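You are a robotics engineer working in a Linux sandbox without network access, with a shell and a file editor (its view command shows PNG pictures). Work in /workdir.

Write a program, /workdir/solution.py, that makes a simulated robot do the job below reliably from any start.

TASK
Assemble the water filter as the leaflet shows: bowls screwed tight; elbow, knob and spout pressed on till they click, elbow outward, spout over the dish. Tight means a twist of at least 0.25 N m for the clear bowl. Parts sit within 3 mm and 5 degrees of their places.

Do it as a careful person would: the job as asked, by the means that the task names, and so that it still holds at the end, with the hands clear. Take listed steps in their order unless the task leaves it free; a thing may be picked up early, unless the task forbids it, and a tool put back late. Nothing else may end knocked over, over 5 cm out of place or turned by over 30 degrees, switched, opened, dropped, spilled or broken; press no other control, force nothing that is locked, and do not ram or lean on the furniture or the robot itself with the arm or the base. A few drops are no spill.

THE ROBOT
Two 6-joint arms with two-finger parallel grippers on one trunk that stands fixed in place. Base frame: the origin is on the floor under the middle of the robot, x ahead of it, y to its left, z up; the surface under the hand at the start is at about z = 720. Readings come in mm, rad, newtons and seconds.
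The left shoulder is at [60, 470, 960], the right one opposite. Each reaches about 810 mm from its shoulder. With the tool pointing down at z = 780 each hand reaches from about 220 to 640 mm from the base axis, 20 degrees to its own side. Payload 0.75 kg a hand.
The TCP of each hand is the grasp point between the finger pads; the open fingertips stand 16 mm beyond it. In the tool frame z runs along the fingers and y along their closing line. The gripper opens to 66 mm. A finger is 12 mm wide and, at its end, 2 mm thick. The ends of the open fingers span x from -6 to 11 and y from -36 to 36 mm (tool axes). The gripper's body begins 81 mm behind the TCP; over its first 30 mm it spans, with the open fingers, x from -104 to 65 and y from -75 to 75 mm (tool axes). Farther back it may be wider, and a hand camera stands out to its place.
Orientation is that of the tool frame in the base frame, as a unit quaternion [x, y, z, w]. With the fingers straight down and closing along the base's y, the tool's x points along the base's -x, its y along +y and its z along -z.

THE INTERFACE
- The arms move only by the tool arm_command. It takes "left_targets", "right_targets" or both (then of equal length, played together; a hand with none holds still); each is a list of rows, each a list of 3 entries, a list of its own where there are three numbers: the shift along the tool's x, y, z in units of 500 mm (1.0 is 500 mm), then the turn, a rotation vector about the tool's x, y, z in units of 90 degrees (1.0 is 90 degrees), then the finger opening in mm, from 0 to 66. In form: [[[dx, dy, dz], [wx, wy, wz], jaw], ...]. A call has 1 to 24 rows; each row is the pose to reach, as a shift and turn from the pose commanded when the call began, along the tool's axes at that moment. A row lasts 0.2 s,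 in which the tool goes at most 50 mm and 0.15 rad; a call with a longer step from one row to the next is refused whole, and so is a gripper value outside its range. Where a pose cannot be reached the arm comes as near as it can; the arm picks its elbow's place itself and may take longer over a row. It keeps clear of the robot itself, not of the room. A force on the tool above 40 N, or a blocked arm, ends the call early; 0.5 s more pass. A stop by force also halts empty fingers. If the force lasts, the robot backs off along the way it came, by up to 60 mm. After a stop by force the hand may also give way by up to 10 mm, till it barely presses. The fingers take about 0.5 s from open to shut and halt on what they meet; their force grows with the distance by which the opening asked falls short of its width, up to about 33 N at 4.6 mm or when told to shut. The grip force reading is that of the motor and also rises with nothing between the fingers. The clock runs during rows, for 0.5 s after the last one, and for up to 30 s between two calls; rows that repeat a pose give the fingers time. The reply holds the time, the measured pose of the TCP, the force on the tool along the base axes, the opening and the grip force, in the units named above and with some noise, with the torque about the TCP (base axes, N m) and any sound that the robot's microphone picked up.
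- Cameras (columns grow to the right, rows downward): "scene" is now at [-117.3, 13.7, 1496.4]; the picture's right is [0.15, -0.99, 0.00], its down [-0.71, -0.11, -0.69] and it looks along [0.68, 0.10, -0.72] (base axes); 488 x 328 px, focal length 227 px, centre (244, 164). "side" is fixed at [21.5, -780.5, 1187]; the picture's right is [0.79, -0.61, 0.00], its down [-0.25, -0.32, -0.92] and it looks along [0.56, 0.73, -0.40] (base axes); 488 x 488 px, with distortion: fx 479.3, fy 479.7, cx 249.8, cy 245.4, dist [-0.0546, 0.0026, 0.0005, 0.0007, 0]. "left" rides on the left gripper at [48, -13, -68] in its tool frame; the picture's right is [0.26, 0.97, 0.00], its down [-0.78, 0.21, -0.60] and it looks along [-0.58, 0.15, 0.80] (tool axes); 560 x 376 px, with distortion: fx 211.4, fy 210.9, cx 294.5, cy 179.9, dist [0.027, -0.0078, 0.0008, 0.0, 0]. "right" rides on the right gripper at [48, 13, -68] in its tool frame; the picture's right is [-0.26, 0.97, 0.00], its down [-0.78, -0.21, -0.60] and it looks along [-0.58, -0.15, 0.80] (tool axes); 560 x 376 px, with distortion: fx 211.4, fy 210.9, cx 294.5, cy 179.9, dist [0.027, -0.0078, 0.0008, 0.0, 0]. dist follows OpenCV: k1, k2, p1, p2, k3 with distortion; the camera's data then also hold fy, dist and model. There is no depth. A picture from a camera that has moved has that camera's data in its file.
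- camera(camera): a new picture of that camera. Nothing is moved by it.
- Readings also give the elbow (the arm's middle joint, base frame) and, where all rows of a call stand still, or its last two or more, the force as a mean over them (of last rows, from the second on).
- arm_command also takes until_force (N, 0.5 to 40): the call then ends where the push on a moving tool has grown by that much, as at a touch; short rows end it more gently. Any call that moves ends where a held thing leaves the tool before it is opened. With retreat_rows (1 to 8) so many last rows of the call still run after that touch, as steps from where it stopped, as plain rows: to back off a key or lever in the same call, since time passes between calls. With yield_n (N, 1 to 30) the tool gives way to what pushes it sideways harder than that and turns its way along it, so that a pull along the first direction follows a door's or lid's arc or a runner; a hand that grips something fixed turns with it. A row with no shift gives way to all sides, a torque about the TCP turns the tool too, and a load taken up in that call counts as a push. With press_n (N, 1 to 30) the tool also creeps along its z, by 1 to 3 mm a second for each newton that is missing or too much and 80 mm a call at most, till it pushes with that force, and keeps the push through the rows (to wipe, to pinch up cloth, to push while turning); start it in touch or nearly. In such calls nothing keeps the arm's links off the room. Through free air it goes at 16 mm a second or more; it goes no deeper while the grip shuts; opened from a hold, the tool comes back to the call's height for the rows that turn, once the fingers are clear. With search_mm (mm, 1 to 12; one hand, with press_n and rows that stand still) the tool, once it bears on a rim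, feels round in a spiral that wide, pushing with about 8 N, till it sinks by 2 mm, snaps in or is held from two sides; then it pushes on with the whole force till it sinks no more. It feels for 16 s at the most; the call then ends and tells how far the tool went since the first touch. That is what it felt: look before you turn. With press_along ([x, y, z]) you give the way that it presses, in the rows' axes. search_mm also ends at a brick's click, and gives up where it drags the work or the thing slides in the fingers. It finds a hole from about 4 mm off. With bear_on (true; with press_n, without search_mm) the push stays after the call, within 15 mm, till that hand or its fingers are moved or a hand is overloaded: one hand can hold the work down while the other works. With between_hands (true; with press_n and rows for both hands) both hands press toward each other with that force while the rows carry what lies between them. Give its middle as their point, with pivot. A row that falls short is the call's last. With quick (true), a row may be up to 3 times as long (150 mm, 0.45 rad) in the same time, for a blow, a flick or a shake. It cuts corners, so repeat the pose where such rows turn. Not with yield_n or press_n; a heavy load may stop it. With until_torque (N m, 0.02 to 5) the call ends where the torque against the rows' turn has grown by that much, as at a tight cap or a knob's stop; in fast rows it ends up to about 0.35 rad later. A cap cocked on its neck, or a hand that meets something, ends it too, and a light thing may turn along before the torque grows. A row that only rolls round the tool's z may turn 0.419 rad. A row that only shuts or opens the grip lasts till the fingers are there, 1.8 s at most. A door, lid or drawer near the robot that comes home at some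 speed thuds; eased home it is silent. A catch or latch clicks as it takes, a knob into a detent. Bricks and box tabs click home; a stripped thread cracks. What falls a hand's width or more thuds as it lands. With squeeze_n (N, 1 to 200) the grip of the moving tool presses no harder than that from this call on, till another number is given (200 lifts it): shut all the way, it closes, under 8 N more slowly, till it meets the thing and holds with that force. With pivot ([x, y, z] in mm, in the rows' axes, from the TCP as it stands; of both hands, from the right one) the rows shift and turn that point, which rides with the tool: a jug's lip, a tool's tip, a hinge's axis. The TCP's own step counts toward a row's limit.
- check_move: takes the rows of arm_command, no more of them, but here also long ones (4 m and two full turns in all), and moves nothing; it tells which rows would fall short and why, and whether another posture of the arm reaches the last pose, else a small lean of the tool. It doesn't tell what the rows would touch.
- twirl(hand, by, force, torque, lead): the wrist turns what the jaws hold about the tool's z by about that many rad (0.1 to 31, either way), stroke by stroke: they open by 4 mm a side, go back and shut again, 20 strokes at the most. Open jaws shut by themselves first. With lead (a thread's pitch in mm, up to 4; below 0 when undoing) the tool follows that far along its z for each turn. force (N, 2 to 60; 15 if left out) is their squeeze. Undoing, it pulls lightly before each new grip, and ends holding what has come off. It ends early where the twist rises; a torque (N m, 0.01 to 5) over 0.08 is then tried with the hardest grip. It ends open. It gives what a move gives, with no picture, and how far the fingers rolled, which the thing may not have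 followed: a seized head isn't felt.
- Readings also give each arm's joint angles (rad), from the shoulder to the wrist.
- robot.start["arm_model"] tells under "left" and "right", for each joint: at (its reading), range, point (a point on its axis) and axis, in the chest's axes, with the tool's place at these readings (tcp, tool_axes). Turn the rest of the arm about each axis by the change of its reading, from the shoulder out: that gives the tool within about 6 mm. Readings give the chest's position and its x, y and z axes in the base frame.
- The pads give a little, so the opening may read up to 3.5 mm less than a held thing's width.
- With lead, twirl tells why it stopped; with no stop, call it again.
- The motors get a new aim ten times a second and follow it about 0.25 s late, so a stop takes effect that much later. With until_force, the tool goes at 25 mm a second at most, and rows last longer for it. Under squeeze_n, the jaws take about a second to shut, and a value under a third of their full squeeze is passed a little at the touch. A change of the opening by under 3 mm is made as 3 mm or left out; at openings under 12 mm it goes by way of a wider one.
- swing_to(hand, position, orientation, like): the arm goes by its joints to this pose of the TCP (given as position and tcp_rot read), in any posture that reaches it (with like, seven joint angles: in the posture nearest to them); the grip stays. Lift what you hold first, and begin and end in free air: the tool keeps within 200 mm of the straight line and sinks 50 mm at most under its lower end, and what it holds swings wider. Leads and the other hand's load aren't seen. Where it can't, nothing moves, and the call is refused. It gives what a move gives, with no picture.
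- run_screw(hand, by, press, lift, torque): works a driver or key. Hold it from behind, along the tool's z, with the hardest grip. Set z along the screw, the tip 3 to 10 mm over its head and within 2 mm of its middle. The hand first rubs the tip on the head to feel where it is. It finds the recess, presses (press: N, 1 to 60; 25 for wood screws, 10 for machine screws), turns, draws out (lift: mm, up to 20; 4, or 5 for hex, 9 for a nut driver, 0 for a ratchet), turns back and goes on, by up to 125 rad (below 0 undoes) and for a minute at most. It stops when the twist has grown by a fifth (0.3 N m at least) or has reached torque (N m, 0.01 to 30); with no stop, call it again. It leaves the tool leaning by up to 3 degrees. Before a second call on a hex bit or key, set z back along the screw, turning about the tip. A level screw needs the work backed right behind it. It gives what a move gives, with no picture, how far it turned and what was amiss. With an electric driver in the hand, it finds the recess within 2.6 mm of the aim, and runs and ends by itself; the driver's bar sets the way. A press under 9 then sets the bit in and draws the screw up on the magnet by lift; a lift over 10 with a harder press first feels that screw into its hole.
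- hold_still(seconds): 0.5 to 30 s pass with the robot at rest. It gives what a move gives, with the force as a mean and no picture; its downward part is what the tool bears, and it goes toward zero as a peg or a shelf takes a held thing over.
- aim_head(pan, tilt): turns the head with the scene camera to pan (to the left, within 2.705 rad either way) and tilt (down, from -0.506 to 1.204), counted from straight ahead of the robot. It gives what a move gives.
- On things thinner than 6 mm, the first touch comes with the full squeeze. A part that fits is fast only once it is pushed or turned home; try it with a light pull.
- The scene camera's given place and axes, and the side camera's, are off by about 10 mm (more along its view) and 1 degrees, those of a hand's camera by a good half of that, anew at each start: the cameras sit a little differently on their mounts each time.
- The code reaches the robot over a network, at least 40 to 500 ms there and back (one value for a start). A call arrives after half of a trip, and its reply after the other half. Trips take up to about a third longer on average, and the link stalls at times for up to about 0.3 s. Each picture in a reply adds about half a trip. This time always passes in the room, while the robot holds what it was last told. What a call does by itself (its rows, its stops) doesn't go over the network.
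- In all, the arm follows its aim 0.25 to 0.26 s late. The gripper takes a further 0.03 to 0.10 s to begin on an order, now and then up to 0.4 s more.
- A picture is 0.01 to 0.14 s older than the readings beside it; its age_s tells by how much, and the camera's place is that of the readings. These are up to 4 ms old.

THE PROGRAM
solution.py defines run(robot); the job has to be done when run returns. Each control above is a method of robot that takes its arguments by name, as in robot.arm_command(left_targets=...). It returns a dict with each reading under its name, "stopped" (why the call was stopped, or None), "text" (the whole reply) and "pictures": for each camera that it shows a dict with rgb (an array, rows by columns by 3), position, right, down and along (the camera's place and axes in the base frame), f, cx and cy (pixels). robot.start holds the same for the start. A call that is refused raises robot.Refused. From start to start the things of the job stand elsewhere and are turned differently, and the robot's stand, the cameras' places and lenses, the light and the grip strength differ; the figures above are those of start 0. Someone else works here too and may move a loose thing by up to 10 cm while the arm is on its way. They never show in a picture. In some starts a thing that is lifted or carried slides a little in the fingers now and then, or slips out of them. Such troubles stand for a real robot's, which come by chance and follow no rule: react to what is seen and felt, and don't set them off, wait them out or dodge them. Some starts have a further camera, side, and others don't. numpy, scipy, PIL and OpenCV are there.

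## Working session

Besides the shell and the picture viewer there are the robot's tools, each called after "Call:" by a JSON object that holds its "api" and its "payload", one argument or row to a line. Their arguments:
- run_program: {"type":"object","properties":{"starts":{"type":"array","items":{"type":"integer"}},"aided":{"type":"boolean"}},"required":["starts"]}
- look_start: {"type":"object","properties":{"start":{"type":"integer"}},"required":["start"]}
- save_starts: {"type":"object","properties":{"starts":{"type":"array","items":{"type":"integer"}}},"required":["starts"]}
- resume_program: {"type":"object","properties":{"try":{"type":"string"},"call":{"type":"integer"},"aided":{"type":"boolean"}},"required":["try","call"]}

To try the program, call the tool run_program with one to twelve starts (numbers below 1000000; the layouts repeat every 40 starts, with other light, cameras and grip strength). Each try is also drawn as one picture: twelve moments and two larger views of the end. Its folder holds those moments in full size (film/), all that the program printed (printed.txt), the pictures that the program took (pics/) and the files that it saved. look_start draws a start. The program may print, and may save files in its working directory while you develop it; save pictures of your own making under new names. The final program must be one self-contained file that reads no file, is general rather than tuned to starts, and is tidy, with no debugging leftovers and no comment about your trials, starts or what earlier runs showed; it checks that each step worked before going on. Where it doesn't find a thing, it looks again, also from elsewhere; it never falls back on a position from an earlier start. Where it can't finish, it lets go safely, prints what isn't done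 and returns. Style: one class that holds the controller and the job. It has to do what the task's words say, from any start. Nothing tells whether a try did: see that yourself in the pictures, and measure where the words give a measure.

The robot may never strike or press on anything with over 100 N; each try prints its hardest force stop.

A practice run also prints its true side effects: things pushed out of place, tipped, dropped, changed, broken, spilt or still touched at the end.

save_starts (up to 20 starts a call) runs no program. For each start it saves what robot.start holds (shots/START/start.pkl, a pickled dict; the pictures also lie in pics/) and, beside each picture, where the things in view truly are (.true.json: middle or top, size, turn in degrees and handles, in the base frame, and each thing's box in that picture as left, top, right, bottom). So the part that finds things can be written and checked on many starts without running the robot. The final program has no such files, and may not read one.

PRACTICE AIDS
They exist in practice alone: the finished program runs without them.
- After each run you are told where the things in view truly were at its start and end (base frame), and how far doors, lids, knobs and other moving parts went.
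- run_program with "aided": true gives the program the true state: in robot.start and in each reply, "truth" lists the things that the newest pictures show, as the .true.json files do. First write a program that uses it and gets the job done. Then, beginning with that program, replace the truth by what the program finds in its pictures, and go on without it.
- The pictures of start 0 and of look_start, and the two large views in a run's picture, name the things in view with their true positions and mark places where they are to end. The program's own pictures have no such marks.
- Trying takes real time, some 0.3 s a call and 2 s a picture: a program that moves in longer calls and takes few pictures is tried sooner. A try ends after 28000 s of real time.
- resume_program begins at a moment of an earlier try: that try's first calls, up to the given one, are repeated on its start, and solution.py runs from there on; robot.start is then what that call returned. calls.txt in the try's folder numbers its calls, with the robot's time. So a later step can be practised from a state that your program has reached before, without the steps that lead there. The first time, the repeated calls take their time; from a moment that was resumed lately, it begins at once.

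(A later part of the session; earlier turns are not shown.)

```bash
cd /workdir && cat dev/src/f_plan.py
```

```text
    # ------------------------------------------------------------ planning

    def obstacles(self, without=()):
        """The room and pose of all that stands about."""
        things = [(thing.kind.room, thing.pose) for thing in self.things
                  if thing.pose is not None and not any(thing is other for other in without)]
        return [(BASE.room, self.base), (BODY, np.eye(4))] + things

    def in_the_way(self, arm):
        """All that an arm has to keep clear of as it travels."""
        busy = [(HAND, self.tool(other)) for other in self.arms if other is not arm and other.load]
        return self.obstacles([arm.load.thing] if arm.load else []) + self.unseen + busy

    @staticmethod
    def gaps(points, radii, obstacles):
        """The gap between each ball and the nearest obstacle, up to 30 mm."""
        gap = np.minimum(points[..., 2] - TABLE - radii, 30)
        radii, (x, y, z) = np.broadcast_to(radii, gap.shape), np.moveaxis(points, -1, 0).copy()
        reach = radii + 30
        for room, pose in obstacles:
            corners, pad = carry(pose, room.balls[:, :3]), room.balls[:, 3].max() + 2
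            low, high = corners.min(0) - pad, corners.max(0) + pad
            near = (z - reach < high[2]) & (y + reach > low[1]) & (y - reach < high[1]) & (x + reach > low[0]) & (x - reach < high[0])
            if near.any():
                gap[near] = np.minimum(gap[near], distance(room, carry(inv(pose), points[near])) - radii[near])
        return gap

    def clearance(self, arm, q, balls, obstacles):
        """The least gap around the forearm and the balls that ride with the tool, for each posture."""
        frames = links(arm.root + arm.errors[:3], q + arm.errors[3:9])
        points = np.concatenate([carry(frames[-1], balls[:, :3]), carry(frames[2], np.outer((-50, -110, -170), Z))], -2)
        return self.gaps(points, np.r_[balls[:, 3], 40, 40, 40], obstacles).min(-1)

    def swept_balls(self, arm):
        balls = hand_balls(arm.side, min(arm.jaw, 66) if arm.load is None else arm.load.width)
        if arm.load is None:
            return balls
        load = arm.load.thing.kind.room.balls
        return np.r_[balls, np.c_[carry(arm.load.pose, load[:, :3]), load[:, 3]]]

    @staticmethod
    def body_gap(arm, q):
        """How much nearer to its body the robot would let the hand come, roughly."""
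        x, y, z = np.moveaxis(carry(links(arm.root, q)[-1], BODY_GUARD[:, :3]), -1, 0)
        trunk = np.hypot(np.maximum(x - 152, 0), np.maximum(np.abs(z - 800) - 12, 0))
        shoulder = np.hypot(np.maximum(np.hypot(x - arm.root[0], y - arm.root[1]) - 55, 0), np.maximum(z - 1020, 0))
        return (np.minimum(trunk, shoulder) - BODY_GUARD[:, 3]).min(-1)

    def strain(self, arm, q):
        """A cost that grows as a posture nears the arm's limits or the robot's body."""
        room, gap = np.minimum(q - LOW, HIGH - q), self.body_gap(arm, q)
        cost = 2 * (np.maximum(1 - room / [0.3, 0.2, 0.45, 0.4, 0.35, 0.8], 0) ** 2).sum(-1) + 0.03 * (q[..., 3] ** 2 + q[..., 5] ** 2)
        cost += 10 * np.maximum(0.75 - q[..., 2], 0) + 0.3 * np.maximum(15 - gap, 0)
        return np.where((room.min(-1) > 0) & (gap > -14), cost, np.inf)

    def route(self, arm, goal):
        """A fine path in joint space that keeps clear of everything, through random waypoints if need be.

        Away from its ends it stays above the loose parts, since any of them may have been moved.
        """
        ends, balls = np.array([self.joints(arm), goal]), self.swept_balls(arm)
        obstacles, lever = self.in_the_way(arm), [600, 600, 500, 200, 280, 110]

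        def room(q):
            height = (carry(self.tool(arm, q), balls[:, :3])[..., 2] - balls[:, 3]).min(-1) - TABLE
            return np.stack([self.clearance(arm, q, balls, obstacles), self.body_gap(arm, q), height], -1)

        def is_free(q, widening):
            away = norm((q[..., None, :] - ends) * lever)[..., None]
            return (room(q) >= np.minimum((at_ends + away * widening).min(-2), [18, 18, 110])).all(-1)

        spread = self.random.uniform([-0.2, -0.6, -0.35, -0.2, -0.35, -0.2], [0.2, 0, 0.35, 0.2, 0.35, 0.2], (80, 6))
        share = np.clip(self.random.uniform(-0.7, 1.7, (80, 1)), 0, 1)
        nodes = ends[0] + share * (ends[1] - ends[0]) + spread * self.random.uniform(0.2, 1, (80, 1))
        rises = np.arange(1, 7)[:, None, None]
        raised = [ends + rises * [0, -0.08, 0, 0, 0.04, 0], self.solve(arm, shift(rises * 30 * Z) @ self.tool(arm, ends))]
        nodes = np.clip(np.r_[np.reshape(raised, (-1, 6)), nodes], LOW, HIGH)
        nodes, at_ends = np.r_[ends, [arm.home], nodes[(room(nodes) > [20, 20, 115]).all(1)]], room(ends) - [1, 1, 8]
        for widening in np.array([(0.1, 0.1, 0.45), (0.05, 0.05, 0.2), (0.02, 0.02, 0.05)]):
            lengths = norm((nodes[:, None] - nodes) * lever) + 60
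            for detours in range(600):
                if detours == 40:
                    lengths *= [is_free((node + nodes) / 2, widening) for node in nodes]
                total, before = dijkstra(lengths, indices=1, return_predecessors=True)
                if not np.isfinite(total[0]):
                    break
                stops = [0]
                while stops[-1] != 1:
                    stops.append(before[stops[-1]])
                legs = {leg: np.linspace(*nodes[list(leg)], int(lengths[leg] / 12)) for leg in zip(stops, stops[1:])}
                blocked = [leg for leg, path in legs.items() if not is_free(path, widening).all()]
                if not blocked:
                    return np.concatenate(list(legs.values()))
                for leg in blocked:
                    lengths[leg] = lengths[leg[::-1]] = 0
        raise Trouble('there is no free way for the arm')

    def travel(self, arm, goal):
        """Goes to a posture through free air, the other arm out of the way unless it holds something."""
        for other in self.arms:
            if other is not arm and not other.load and norm(self.joints(other) - other.home) > 0.15:
                self.follow(other, self.route(other, other.home), afresh=not other.adrift)
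                self.swing(other, other.home)
        self.follow(arm, self.route(arm, goal), 30 if arm.load else 42, afresh=not arm.adrift)

    def pose_costs(self, arm, T, width, rise, others):
        """What it costs to bring the open hand to each pose along its fingers, and to raise it from there."""
        q = self.solve(arm, np.stack([T, T @ shift(-STAND_OFF / 2 * Z), T @ shift(-STAND_OFF * Z), shift(rise * Z) @ T]))
        cost = self.strain(arm, q).max(0) + np.where(np.abs(q - q[0]).max((0, -1)) > 1.0, np.inf, 0) + 0.6 * (1 + T[:, 2, 2])
        for stage in range(4):
            live = np.isfinite(cost)
            gap = self.clearance(arm, q[stage, live], hand_balls(arm.side, opening_for(width)), others)
            cost[live] += np.where(gap < 1.2, np.inf, (stage == 0) * 3 / np.maximum(gap, 1))
        return cost

    def handling_costs(self, arm, kind, poses, rise, others, hooked=False, any_yaw=False):
        """For each pose of a thing and each hold on it, a cost and the tool's pose. A round thing is held from its best side."""
        poses = poses[:, None, None] @ spin(2, AROUND if kind.symmetric or any_yaw else [0.0])
        T = poses @ spin(0, HOOK * hooked) @ kind.holds[:, None]
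        cost = np.where(T[..., 2, 2] < 0.2, (self.self_collisions(arm, kind) + kind.penalties / 2)[:, None], np.inf)
        if hooked:
            cost += self.strain(arm, self.solve(arm, poses @ shift([0, 5, -6]) @ spin(0, 0.6 * HOOK) @ kind.holds[:, None])) / 2
        for width in np.unique(kind.widths):
            live = np.argwhere(np.isfinite(cost) & (kind.widths[:, None] == width))
            for batch in (tuple(live[first:first + 3000].T) for first in range(0, len(live), 3000)):
                cost[batch] += self.pose_costs(arm, T[batch], width, rise, others)
        return cost.min(2), np.take_along_axis(T, cost.argmin(2)[..., None, None, None], 2)[:, :, 0]

    @staticmethod
    def self_collisions(arm, kind):
        """Infinite for the holds in which the open hand would touch the thing itself."""
        balls = np.array([hand_balls(arm.side, opening_for(width)) for width in kind.widths])
        gaps = [distance(kind.room, carry(kind.holds @ shift(-back * Z), balls[..., :3])) - balls[..., 3] for back in (0, 15, 30)]
        return np.where(np.min(gaps, (0, 2)) < 2, np.inf, 0)

    def stopovers(self, thing, others):
        """Poses in which a thing can be set down to be taken anew, at roomy places that both hands reach well."""
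        kind = thing.kind
        places = block(np.arange(200, 700, 12.0), np.arange(-500, 500, 12.0), TABLE + 3)
        room = np.min([distance(other, carry(inv(pose), places)) for other, pose in others] + [inside(self.table, places) - 12], 0)
        room[room < np.abs(kind.room.balls[:, 1]).max() + 16] = -np.inf
        away, sites = np.array([norm(places - arm.root) for arm in self.arms]), []
        own = np.abs(away[norm(thing.pose[:3, 3] - [arm.root for arm in self.arms]).argmin()] - 450)
        for cost in 4 * [away.max(0) - 3 * np.minimum(room, 60), own - 4 * np.minimum(room, 100), away.max(0) - 4 * np.minimum(room, 100)]:
            best = np.argmin(np.where(room > 0, cost, np.inf))
            if room[best] > 0:
                sites.append(places[best] - 3 * Z)
                room[norm(places - places[best]) < 70] = -np.inf
        poses = [np.zeros((0, 4, 4))]
        for rest in kind.rests[:2 if thing.name == 'spout' else 3]:
            upright = rest[2, 2] > 0.9
            if upright or abs(thing.pose[2, 2]) < 0.5 and (kind.symmetric or rest[2, 1] * thing.pose[2, 1] > 0):
                yaws = spin(2, [0.0] if upright and kind.symmetric else AROUND[::2])
                poses += [shift(site) @ yaws @ shift(-carry(rest, kind.middle) * [1, 1, 0]) @ rest for site in sites[:9 if len(yaws) > 1 and thing.name != 'spout' else None]]
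        poses = np.concatenate(poses)
        points = carry(poses, kind.room.balls[:, :3])
        free = (self.gaps(points + 20 * Z, 16, [(other, shift(20 * Z) @ pose) for other, pose in others]) > 0) & (inside(self.table, points) > 20)
        return poses[free.all(1)]

    def rack_places(self, ring):
        """The free places on the rack, where a ring can be set down to be taken anew."""
        taken = [other.pose[:3, 3] for other in self.named('ring') if other is not ring and other.pose is not None]
        poses = [rack.pose @ shift([0, y, 12]) for rack in self.named('rack') if rack.pose is not None for y in range(-90, 91, 20)]
        return np.reshape([pose for pose in poses if all(norm(pose[:3, 3] - place) > 64 for place in taken)], (-1, 4, 4))

    def plan(self, thing, seat, later=None, early=False):
        """The next move of a thing toward its seat: the arm, the hold, and where it is taken and put.

        later holds the obstacles as they will be at the thing's turn. An early move is made before they are there.
        Where there is no better way, the fingertips may graze what the thing lies on.
        """
        kind, now = thing.kind, self.obstacles([thing])
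        later, balls, ring = later or now, kind.room.balls, thing.name == 'ring'

        def options(*task):
            return [np.stack(part) for part in zip(*(self.handling_costs(arm, kind, *task) for arm in self.arms))]

        sunk = max(TABLE - (carry(thing.pose, balls[:, :3])[:, 2] - balls[:, 3]).min(), 0)
        for graze in (0, 2, 4):
            poses = np.array([shift((sunk + graze) * Z) @ thing.pose, shift(kind.drop * Z) @ self.base @ seat])
            take, take_at = options(poses[:1], self.lift_for(thing), now if early else later)
            take += graze
            if take.min() < 6:
                break
        for arm, tool in thing.tried:
            take[int(arm.side < 0)] += 3 * (norm(untwist(inv(tool) @ take_at[int(arm.side < 0), 0]) / [150, 150, 150, 1, 1, 1]) < 0.3)
        put, put_at = options(poses[1:], kind.rise - kind.drop, later, ring, thing.name == 'spout')
        put[..., (kind.penalties > 0) & (thing.name in ('ring', 'spout'))] = np.inf
        take[..., kind.penalties == 0] += 20 * (ring and thing.pose[2, 2] < 0.97)  # A leaning ring needs a deep pinch.
        for arm, cost in zip(self.arms, put):
            _, y, z = carry(inv(arm.mount) @ inv(kind.holds), np.zeros(3)).T
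            cost += 4 * np.clip((np.abs(y) / np.maximum(z, 1) - 0.45) / 0.3, 0, 1)
        costs = first = np.concatenate([take, put + (np.inf if early else 0)], 1)
        if early or (take + put).min() > (12 if ring else REGRASP + 1.5):
            poses = np.r_[poses, self.rack_places(thing) if ring else self.stopovers(thing, now + later if early else later)]
            costs = np.concatenate([take + np.inf, put, options(poses[2:], LIFT, later)[0] + 8 * ring], 1)
            via, via_at = options(shift(3 * Z) @ poses[2:], LIFT, now if early else later)
            first, put_at = np.concatenate([first, via], 1), np.concatenate([put_at, via_at], 1)
        legs = np.array([(take + first).min((0, 2))] + [(costs[:, i, None] + costs).min((0, 2)) for i in range(1, len(poses))]) + REGRASP
        total, before = dijkstra(np.where(np.isfinite(legs), legs, 0).T, indices=1, return_predecessors=True)
        if not np.isfinite(total[0]):
            return NS(cost=np.inf)
        to = before[0]
        side, hold = np.unravel_index((take[:, 0] + first[:, to]).argmin(), take[:, 0].shape)
        return NS(cost=total[0] - REGRASP, thing=thing, arm=self.arms[side], width=kind.widths[hold], seat=seat, grip=inv(poses[0]) @ take_at[side, 0, hold],
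                  put=put_at[side, to - 1, hold], stopover=None if to == 1 else poses[to])

    def outlook(self, thing):
        """A part's seat, and the obstacles as they will be at its turn."""
        turn = max(index for index, (name, _) in enumerate(STEPS) if name == thing.name)
        gone = [thing] + [other for name, _ in STEPS[:turn] for other in self.named(name)]
        return STEPS[turn][1], self.obstacles(gone) + [(KINDS[name].room, self.base @ seat) for name, seat in STEPS[:turn]]

    def next_move(self, things, seat):
        """The best move, if any, of one of these like parts toward a seat, or else of another part that is in their way.

        Rings go straight to their necks, so they are shared out among all the free ones.
        """
        things = [thing for thing in things if norm((self.base @ seat - thing.pose)[:3, 3]) < 70] or things
        name, first = things[0].name, things[0]
        if name in CANDLES and first.pose[2, 2] < 0.5:
            cost, first.pose = self.plan(first, seat).cost, first.pose @ END_FOR_END
            if self.plan(first, seat).cost > cost:
                first.pose = first.pose @ END_FOR_END
        moves = [self.plan(thing, seat) for thing in things]
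        free = [neck for neck in self.free_seats('ring') if neck is not seat]
        costs = [[move.cost for move in moves]] + [[min(self.plan(thing, neck).cost, 20) for thing in things] for neck in free]
        order = min(permutations(range(len(things))), key=lambda order: sum(row[i] for row, i in zip(costs, order)))
        if np.isfinite(moves[order[0]].cost):
            return moves[order[0]]
        others = [other for other in self.things if other.name in MOVABLE - {name} and other.seat is None and other.pose is not None]
        for thing, other in product(things, others):
            if norm((other.pose - thing.pose)[:3, 3]) < 220 and np.isfinite(self.plan(thing, seat, self.obstacles([thing, other])).cost):
                move = self.plan(other, *self.outlook(other), early=True)
                if np.isfinite(move.cost):
                    return move
        return None

    def plan_shove(self, thing):
        """How the fingertips best push a thing along the table, toward where it is easier to take."""
        kind, others, middle = thing.kind, self.obstacles([thing]), carry(thing.pose, thing.kind.middle)
        axis = thing.pose[:3, 0 if abs(thing.pose[2, 2]) > 0.7 else 2]
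        heading, length = mesh(np.arctan2(axis[1], axis[0]) + AROUND[::2], (40, 80, 120, 160, 200))
        ways = spin(2, heading)[:, :3, 0] * length[:, None]
        balls, ends = kind.room.balls, shift(ways) @ thing.pose
        raised = shift(np.linspace(0, 1, 9)[:, None, None] * ways + 30 * Z) @ thing.pose
        gap = self.gaps(carry(raised, balls[:, :3]), balls[:, 3], [(room, shift(30 * Z) @ pose) for room, pose in others]).min(-1)
        free = (gap > np.minimum(gap[0] - 2, 2)).all(0) & (inside(self.table, carry(ends, balls[:, :3])) > 30).all(1)
        ways_up = [UPRIGHT, END_FOR_END] if thing.name in CANDLES and thing.pose[2, 2] < 0.5 else [UPRIGHT]
        take = np.min([self.handling_costs(arm, kind, shift(2 * Z) @ ends @ way_up, LIFT, others)[0].min(1)
                       for arm, way_up in product(self.arms, ways_up)], 0)
        worth = np.where(free, take + length / 60 + 2 * np.abs(np.sin(heading - heading[0])), np.inf)
        turns = pointing(np.zeros(3), *np.radians(mesh(range(0, 360, 30), range(0, 61, 15), range(0, 360, 45))))
        for way in (ways[index] for index in np.argsort(worth) if np.isfinite(worth[index])):
            behind = middle - np.arange(120)[:, None] * unit(way)
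            tip = behind[np.flatnonzero(distance(kind.room, carry(inv(thing.pose), behind)) < 14).max(initial=0)]
            starts, options = shift([*tip[:2], np.clip(tip[2], TABLE + 7, TABLE + 19)]) @ turns @ shift(-TIP), []
            for arm in self.arms:
                cost = self.pose_costs(arm, starts, 0, LIFT, self.obstacles())
                for length in np.arange(norm(way), 30, -20)[::-1]:
                    part = length * unit(way)
                    cost = np.maximum(cost, self.pose_costs(arm, shift(part) @ starts, 0, LIFT, others))
                    options.append(NS(cost=cost.min() + norm(way - part) / 20, thing=thing, arm=arm, way=part,
                                      start=starts[cost.argmin()]))
            shove = min(options, key=lambda option: option.cost)
            if shove.cost < 10:
                return shove
        return None

    def plan_turn(self, thing):
        """The arm, the hold and the yaws by which a part that stands on its peg is best turned toward its place."""
        kind, seat, moves = ON_PEG[thing.name], self.base @ thing.seat, []
        yaw = yaw_of(inv(seat) @ thing.pose)
        for end in [yaw] if kind.symmetric else [0, np.copysign(2 * np.pi, yaw)]:
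            yaws = np.linspace(yaw, end, int(abs(yaw - end) / 0.2) + 2)
            to_do = np.where(yaws == end, 0, np.where(np.abs(yaws - yaw) > 0.4, REGRASP + 2 * np.abs(yaws - end), np.inf))
            for arm in self.arms:
                cost, tools = self.handling_costs(arm, kind, seat @ spin(2, yaws), 10, self.obstacles([thing]))
                cost = np.maximum.accumulate(cost) + to_do[:, None] + abs(yaw - end) / 3 + 6 * thing.pressed * (kind.holds[:, 2, 3] > 90)
                last, hold = np.unravel_index(cost.argmin(), cost.shape)
                moves.append(NS(cost=cost.min(), thing=thing, arm=arm, width=kind.widths[hold], grip=inv(seat @ spin(2, yaw)) @ tools[0, hold],
                                yaws=yaws[:last + 1], arrives=yaws[last] == end))
        move = min(moves, key=lambda move: move.cost)
        if not np.isfinite(move.cost):
            raise Trouble(f'no hand can press the {thing.name} on')
        return move

    def lift_for(self, thing):
        """How far a thing has to go straight up to be clear."""
        return max(thing.kind.rise, LIFT) if distance(BASE.room, (inv(self.base) @ thing.pose)[:3, 3]) < 8 else LIFT

    def best_pose(self, poses, costs, opening, thing):
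        """The arm and the one of these tool poses that are best for working on a thing from above."""
        options = []
        for arm in self.arms:
            q = self.solve(arm, shift(np.outer((0, LIFT), Z))[:, None] @ poses)
            gap = self.clearance(arm, q, hand_balls(arm.side, opening), self.obstacles([thing])).min(0)
            options += zip(costs + self.strain(arm, q).max(0) + np.where(gap < 1, np.inf, 3 / np.maximum(gap, 1)), [arm] * len(poses), poses)
        cost, arm, pose = min(options, key=lambda option: option[0])
        if not np.isfinite(cost):
            raise Trouble(f'no hand can get at the {thing.name}')
        return arm, pose

    def stroke_for(self, bowl):
        """The arm and the tool's poses, seen from the seat, for a long stroke round a bowl with the hand as upright as can be."""
        tilts, options = np.radians(np.arange(-35, 36, 7)), []
        T = spin(2, -np.radians(np.arange(0, 500, 10))) @ (pointing(80 * Z, 0, tilts) @ shift(-8 * Z))[:, None]
        for arm in self.arms:
            q = self.solve(arm, shift(np.outer((0, 35), Z))[:, None, None] @ self.base @ bowl.seat @ T)
            gap = self.clearance(arm, q, hand_balls(arm.side, 66), self.obstacles([bowl])).min(0)
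            cost = self.strain(arm, q).max(0) + 4 * np.abs(tilts)[:, None] + np.where(gap < 4, np.inf, 3 / np.maximum(gap, 1))
            for count in (14, 11, 8, 5):
                worst = np.lib.stride_tricks.sliding_window_view(cost, count, 1).max(-1) + 10 / count
                tilt, first = np.unravel_index(worst.argmin(), worst.shape)
                options.append((worst.min(), arm, T[tilt, first:first + count]))
        cost, arm, stroke = min(options, key=lambda option: option[0])
        if not np.isfinite(cost):
            raise Trouble('no hand can turn the bowl')
        self.note('stroke', arm.name, cost, len(stroke), np.degrees(angle(stroke[0, :3, 2], -Z)))
        return arm, stroke
```

```bash
cd /workdir && sed -n '76,248p' dev/src/c_models.py; sed -n 253,266p dev/src/b_vis.py
```

```text
def grips(point, width, tilts, headings=(0,), pad=8.0, penalty=0.0):
    """Ways to hold a thing, with a point of it between the pads, pad mm beyond the TCP."""
    heading, tilt = np.radians(mesh(headings, tilts))
    return [(T, width, penalty) for T in pointing(np.array(point, float), heading, tilt) @ shift([-2.5, 0, -pad])]


def circle(radius, height, count=8):
    turn = np.linspace(0, 2 * np.pi, count, endpoint=False)
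    return np.c_[radius * np.cos(turn), radius * np.sin(turn), np.full(count, height)]


def block(xs, ys, zs):
    return np.c_[tuple(mesh(xs, ys, zs))]


def kind(form, room, probes, holds, rests, rise, mouth, symmetric=True, drop=0.0, clarity=0.4, **more):
    """A kind of part. Its origin is where it meets its seat, and z points up from there.

    At the height rise it is clear of the seat, at mouth it begins to enter, and at drop it is let go.
    clarity is the share of its edges that has to show where it is said to be.
    """
    poses, widths, penalties = map(np.array, zip(*holds))
    return NS(form=form, room=room, probes=probes, holds=poses, widths=widths, penalties=penalties, rests=rests, rise=rise,
              mouth=mouth, symmetric=symmetric, drop=drop, clarity=clarity, middle=room.balls[:, :3].mean(0), **more)


def lying(height, droop=0.0, roll=0.0):
    return shift(height * Z) @ spin(1, np.radians(90 + droop)) @ spin(2, np.radians(roll))


def ring_kind():
    form = shape(tubes=[(circle(27, 2, 48)[np.arange(-1, 48)], 2.0, 'red')])
    probes = ('red', 2, circle(27, 2, 24)), ('red', -1, circle(18, 2)), ('red', -1, circle(36, 2))
    holds = grips((0, 27, 2), 4, range(-60, 61, 10), (0, 180), pad=12) + grips((0, 27, 2), 4, range(-60, 61, 15), (0, 180), 8.5, 2)
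    rests = [UPRIGHT, shift(12 * Z), shift(DECK * Z), shift((DECK + 12) * Z) @ spin(1, 0.4)]
    return kind(form, bulk([((0, 0, 0), Z, 4, 29, 25)]), probes, holds, rests, 31, 15, drop=19, clarity=0.55)


def candle_kind(colour):
    form = shape([((0, 0, 0), Z, 4.5, 20.4, 0, 0.7, 'grey', 'f'), ((0, 0, 4.5), Z, 85.5, 19.8, 0, 0, colour, 's'),
                  ((0, 0, 90), Z, 4.5, 20.4, 6.4, 0.7, 'grey grey black', 'tTf')])
    holds = grips((0, 0, 78), 40, range(-90, 91, 10)) + grips((0, 0, 58), 40, range(-90, 91, 15), penalty=0.3)
    probes = ((colour, 0.7, np.r_[circle(12, 12, 4), circle(12, 36, 4), circle(12, 60, 4)]), ('grey', 0.4, circle(14, 93, 6)),
              ('table', 0.2, circle(32, 0)), (colour, -0.4, circle(34, 12)), ('grey', -0.3, circle(32, 93, 6)))
    return kind(form, bulk([((0, 0, 0), Z, 95, 20.5, 0)]), probes, holds, [UPRIGHT, lying(20.5)], 38, 22)


def bowl_kind():
    form = shape([((0, 0, 0), Z, 16, 29, 24.6, 0.7, 'blue', 'sftFT'), ((0, 0, 16), Z, 83, 26, 25.99, 5, 'glass', 'st')])
    holds = grips((0, 0, 80), 52, range(-100, 101, 10)) + grips((0, 0, 55), 52, range(-105, 106, 15), penalty=0.3)
    holds += grips((0, 0, 32), 52, range(45, 136, 15), pad=10, penalty=1) + grips((0, 0, 8), 58, range(60, 136, 15), penalty=1)
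    holds += grips((0, 0, 82), 52, range(-100, 101, 20), pad=12, penalty=1.5)
    probes = (('blue', 1, circle(27, 8, 12)), ('glass', 0.4, np.r_[circle(14, 54, 4), circle(14, 84, 4)]),
              ('blue', -0.5, np.r_[circle(40, 8), circle(14, 54, 4)]))
    room = bulk([((0, 0, 0), Z, 16, 29, 0), ((0, 0, 16), Z, 83, 26, 0)])
    return kind(form, room, probes, holds, [UPRIGHT, lying(29.5, 2)], 104, 11, drop=8, clarity=0.27)


def elbow_kind():
    form = shape([((0, 0, 0), Z, 31, 9.6, 5, 0.7, 'blue', 'sf'), ((0, 0, 24), Z, 10, 9.6, 0, 3, 'blue', 't'),
                  ((0, 0, 24.8), X, 21.2, 6.1, 0, 0, 'blue', 's'), ((21.2, 0, 24.8), X, 5.1, 7.3, 0, 0.7, 'blue', 'sft')], step=1.5)
    holds = grips((0, 0, 23), 19, range(-70, 71, 10), (0, 180))
    for pad in (11, 13):
        holds += grips((8.3, 0, 24.8), 36, range(-120, 121, 15), (83, 90, 97, -83, -90, -97), pad, pad / 3 - 2.5)
        for turn in np.radians((85, 95, -85, -95)):
            end_to_end = grips((0, 0, 0), 34, range(-45, 46, 15), (0, 180), pad, pad / 3 - 2)
            holds += [(shift(17 * Z) @ spin(0, turn) @ T, *rest) for T, *rest in end_to_end]
    probes = (('blue', 0.6, block((-5, 5), 0, (4, 16, 29))), ('blue', 0.4, block((15, 22), 0, 25)),
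              ('blue', -0.9, np.r_[block((-19, 22), 0, 4), block((-19, 36), 0, 25), block((0, 20), 0, 43), [(0, 0, -10)]]))
    return kind(form, bulk([((0, 0, 0), Z, 34, 9.6, 0), ((0, 0, 24.8), X, 26.3, 7.3, 0)]), probes, holds,
                [UPRIGHT, lying(9.6, 2, 85), lying(9.6, 2, -85)], 28, 14, symmetric=False)


def knob_kind():
    form = shape([((0, 0, 0), Z, 15, 14, 0, 0.2, 'green', 'sf'), ((0, 0, 15), Z, 6, 13.8, 0, 3.3, 'green', 't')], step=2)
    probes = ('green', 1, circle(8, 18)), ('green', -0.7, circle(24, 18))
    return kind(form, bulk([((0, 0, 0), Z, 21, 14, 0)]), probes, grips((0, 0, 15), 28, range(-70, 71, 10), pad=10), [UPRIGHT], 28, 14)


def dish_kind():
    form = shape([((0, 0, 0), Z, 23.6, 28, 24.3, 0.7, 'slate slate black', 'sftT')])
    probes = ('slate', 1, np.r_[circle(22, 24, 12), circle(22, 6), circle(8, 6, 4)]), ('slate', -0.8, circle(37, 24, 12))
    return kind(form, bulk([((0, 0, 0), Z, 24, 28, 0)]), probes, grips((0, 0, 16), 56, range(-60, 61, 10), pad=10), [UPRIGHT], 22, 6)


def grid_kind():
    form = shape([((0, 0, 5), Z, 9, 28, 0, 0.3, 'table chrome', 't')])
    probes = ('grey', 1, np.r_[circle(23, 13, 12), circle(10, 13, 6)]), ('grey', -0.8, circle(35, 13, 12))
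    return kind(form, bulk([((0, 0, 0), Z, 14, 28, 0)]), probes, grips((0, 0, 10), 56, range(-60, 61, 10), pad=12), [UPRIGHT], 22, 5)


def either_way(*angles):
    return [sign * value for sign in (1, -1) for value in angles]


def spout_kind(on_peg=False):
    """The thin stem swings in the fingers, so the spout is set on its peg by its socket, and then turned by its top."""
    x, z = np.array([(0, 37), (0, 130), (9, 142.5), (20, 149.5), (55, 150.5), (71, 144), (75, 131), (75.5, 111)]).T
    tube, radius = np.c_[x, 0 * x, z], 3.85
    lengths = np.r_[0, np.cumsum(norm(np.diff(tube, axis=0)))]
    spine = np.stack([np.interp(np.arange(20, lengths[-1], 5), lengths, values) for values in tube.T], 1)
    form = shape([((0, 0, 0), Z, 29, 9.5, 0, 0.7, 'chrome', 'sf'), ((0, 0, 28), Z, 9, 9.5, 0, 8, 'chrome', 't')],
                 tubes=[(tube, radius, 'chrome')])
    room = bulk([((0, 0, 0), Z, 31, 10, 0)] + [(a, b - a, norm(b - a), 4.3, 0) for a, b in zip(tube, tube[1:])])
    if on_peg:
        holds = grips((0, 0, 128), 8, range(-50, 51, 10), (0, 180), 9)
        holds += grips((0, 0, 114), 8, either_way(35, 50, 65), either_way(30, 60, 90, 120, 150), 11, 3)
        holds += grips((0, 0, 46), 8, either_way(35, 50, 65), either_way(30, 60, 90, 120, 150), 11, 8)
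    else:
        holds = grips((0, 0, 18), 20, either_way(48, 54, 60, 70, 85, 100, 115), either_way(60, 75, 90, 105, 120), 10.5)
        for piece, pad, penalty in ((shift(48 * Z), 11.5, 1), (shift(80 * Z), 12.5, 1.5), (shift(115 * Z), 13, 2),
                                    (shift([37, 0, 150]) @ spin(1, np.pi / 2), 13.5, 2.5), (shift([75, 0, 122]), 13.5, 3)):
            holds += [(piece @ T, *rest) for T, *rest in grips((0, 0, 0), 8, either_way(55, 72, 90, 108, 125), either_way(78, 90, 102), pad, penalty)]
    core = np.r_[block(0, 0, (8, 22, 45, 60, 75, 90, 105, 120)), tube[2:], [(37, 0, 152)]]
    beside = np.r_[block((-12, 12), 0, (45, 75, 105)), block(37, 0, (140, 164)), block((63, 88), 0, 120)]
    probes = ('chrome', 1, core), ('chrome', -0.8, beside)
    rests = [lying(height, droop, roll) for height, droop in ((11, 2.5), (11, -2), (17, 5), (10.5, -9)) for roll in (90, -90)]
    return kind(form, room, probes, holds, rests, 28, 14, symmetric=False, clarity=0.36, spine=spine, radius=radius)


def base_kind():
    necks = [((0, y, DECK), Z, NECK_TOP - DECK, 24.5, 21.05) for y in NECKS]
    spigots = [((0, y, DECK), Z, 22.1, 5.9, 0) for y in NECKS]
    pegs = [((*place, DECK), Z, PEG_TOP - DECK, radius, 0) for place, radius in ((INLET, 4.8), (TAP, 3.9), (OUTLET, 6.4))]
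    seat = ((*SEAT, TRAY), Z, 6.3, 32, 28.8)
    body, tray = ((-49.9, -141.5, 0), (49.9, 223.5, DECK)), ((-37.8, -223.5, 0), (37.8, -138.5, TRAY))
    form = shape([(*r, 0, 'white white shade', 'T') for r in necks + [seat]] + [(*r, 0, 'shade white', 't') for r in spigots]
                 + [(*r, 0.7, colour, 'st') for r, colour in zip(pegs, ('blue', 'brass', 'shade'))],
                 [(*body, 4.75, 'white'), (*tray, 1, 'white')])
    return NS(form=form, room=bulk(necks + spigots + pegs + [seat], [body, tray]), middle=np.zeros(3))


def fixture(form, room, probes, rest=UPRIGHT):
    return NS(form=form, room=room, probes=probes, rests=[rest], symmetric=False, middle=room.balls[:, :3].mean(0))


def rack_kind():
    plate = (-30.5, -124, 0), (30.5, 124, 4)
    probes = (('wood', 0.7, block((-24, 24), np.linspace(-117, 117, 9), 4)), ('wood', 0.7, block((-24, 0, 24), (-117, 117), 4)),
              ('wood', -0.8, np.r_[block((-39, 39), (-100, 0, 100), 4), block((-15, 15), (-133, 133), 4)]))
    return fixture(shape(boxes=[(*plate, 0.5, 'wood')]), bulk(boxes=[plate] + [((x - 4, -120, 0), (x + 4, 120, 12)) for x in (-13.5, 13.5)]), probes)


def stand_kind():
    plate, post = ((-29, -90, 0), (29, 90, 7)), ((-14, -78, 0), Z, 114)
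    probes = (('wood', 0.6, block((-22, 22), np.linspace(-82, 82, 6), 4)), ('wood', 0.4, block(-14, -78, (36, 60, 84, 102))),
              ('wood', -0.8, np.r_[block((-38, 38), (-60, 0, 60), 4), block((-15, 15), (-99, 99), 4)]))
    room = bulk([(*post, 10, 0), ((8, -5, 0), Z, 21, 6.5, 0), ((8, 54, 0), Z, 21, 4.5, 0)], [plate])
    return fixture(shape([(*post, 9, 0, 1, 'wood', 'st')], [(*plate, 0.5, 'wood')]), room, probes)


def leaflet_kind():
    lines = [(-205 * Y, 205 * Y, -Z, 80, 'grey')] + [(210 * out + 5 * Z, 210 * out + 120 * Z, out, 30, 'grey') for out in (Y, -Y)]
    probes = (('grey', 1, block(0, np.linspace(-200, 200, 11), (13, 40, 101))), ('table', 0.5, block(-9, np.linspace(-200, 200, 11), -4)),
              ('table', 0.5, block(0, (-221, 221), (13, 40))))
    return fixture(shape(lines=lines), bulk(boxes=[((-4, -214, 0), (100, 214, 301))]), probes, spin(1, np.radians(27)))


KINDS = dict(leaflet=leaflet_kind(), stand=stand_kind(), rack=rack_kind(),
             ring=ring_kind(), sediment=candle_kind('grey'), carbon=candle_kind('black'), ceramic=candle_kind('orange'),
             bowl=bowl_kind(), elbow=elbow_kind(), knob=knob_kind(), dish=dish_kind(), grid=grid_kind(), spout=spout_kind())
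ON_PEG = dict(KINDS, spout=spout_kind(on_peg=True))
BASE = base_kind()
BASE.probes = (('white', 1.0, block((-36, 36), np.linspace(-130, 210, 12), DECK)), ('white', 0.2, block((-20, 20), (-170, -205), TRAY)),
               ('table', 0.4, block((-90, 68), np.linspace(-130, 210, 8), DECK)), ('table', 0.3, block((-30, 0, 30), (-250, 244), DECK)))
ON_STAND = shift([8, -5, 7]) @ spin(2, np.arctan2(-73, -22))
UNSEEN = bulk(boxes=[((-500, -900, 0), (500, 900, 170)), ((150, -300, 0), (500, 300, 275))])
HAND = bulk([(-400 * Z, Z, 380, 120, 0)])
BODY = bulk(boxes=[((-400, -700, 750), (158, 700, 835))])
# The robot keeps these balls round its hand off its body.
BODY_GUARD = np.array([(x, side * y, z, radius) for side in (1, -1)
                       for x, y, z, radius in ((0, 25, -9, 53), (-48, 36, -40, 41), (-2, 29, -87, 76), (-107, 31, -101, 35))])


def mask_fingers(view, mount, width):
    for side, outer, pad in finger_lines(width, np.linspace(0, 56, 5)):
        knuckle = [(x, side * (width / 2 + y), z) for x, z in ((22, -40), (30, -49), (26, -58), (20, -72), (-30, -85)) for y in (8, 25)]
        for points in (np.r_[outer, pad, outer[:1] - 2 * X], np.r_[knuckle, pad[-1:]]):
            hull = cv2.convexHull(project(view, carry(inv(mount), points)).round().astype(np.int32))
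            cv2.fillConvexPoly(view.free, hull, 0)
            cv2.polylines(view.free, [hull], True, 0, 3)


# ---------------------------------------------------------------- the table as a chart

CELL, MARGIN = 4.0, 70
```

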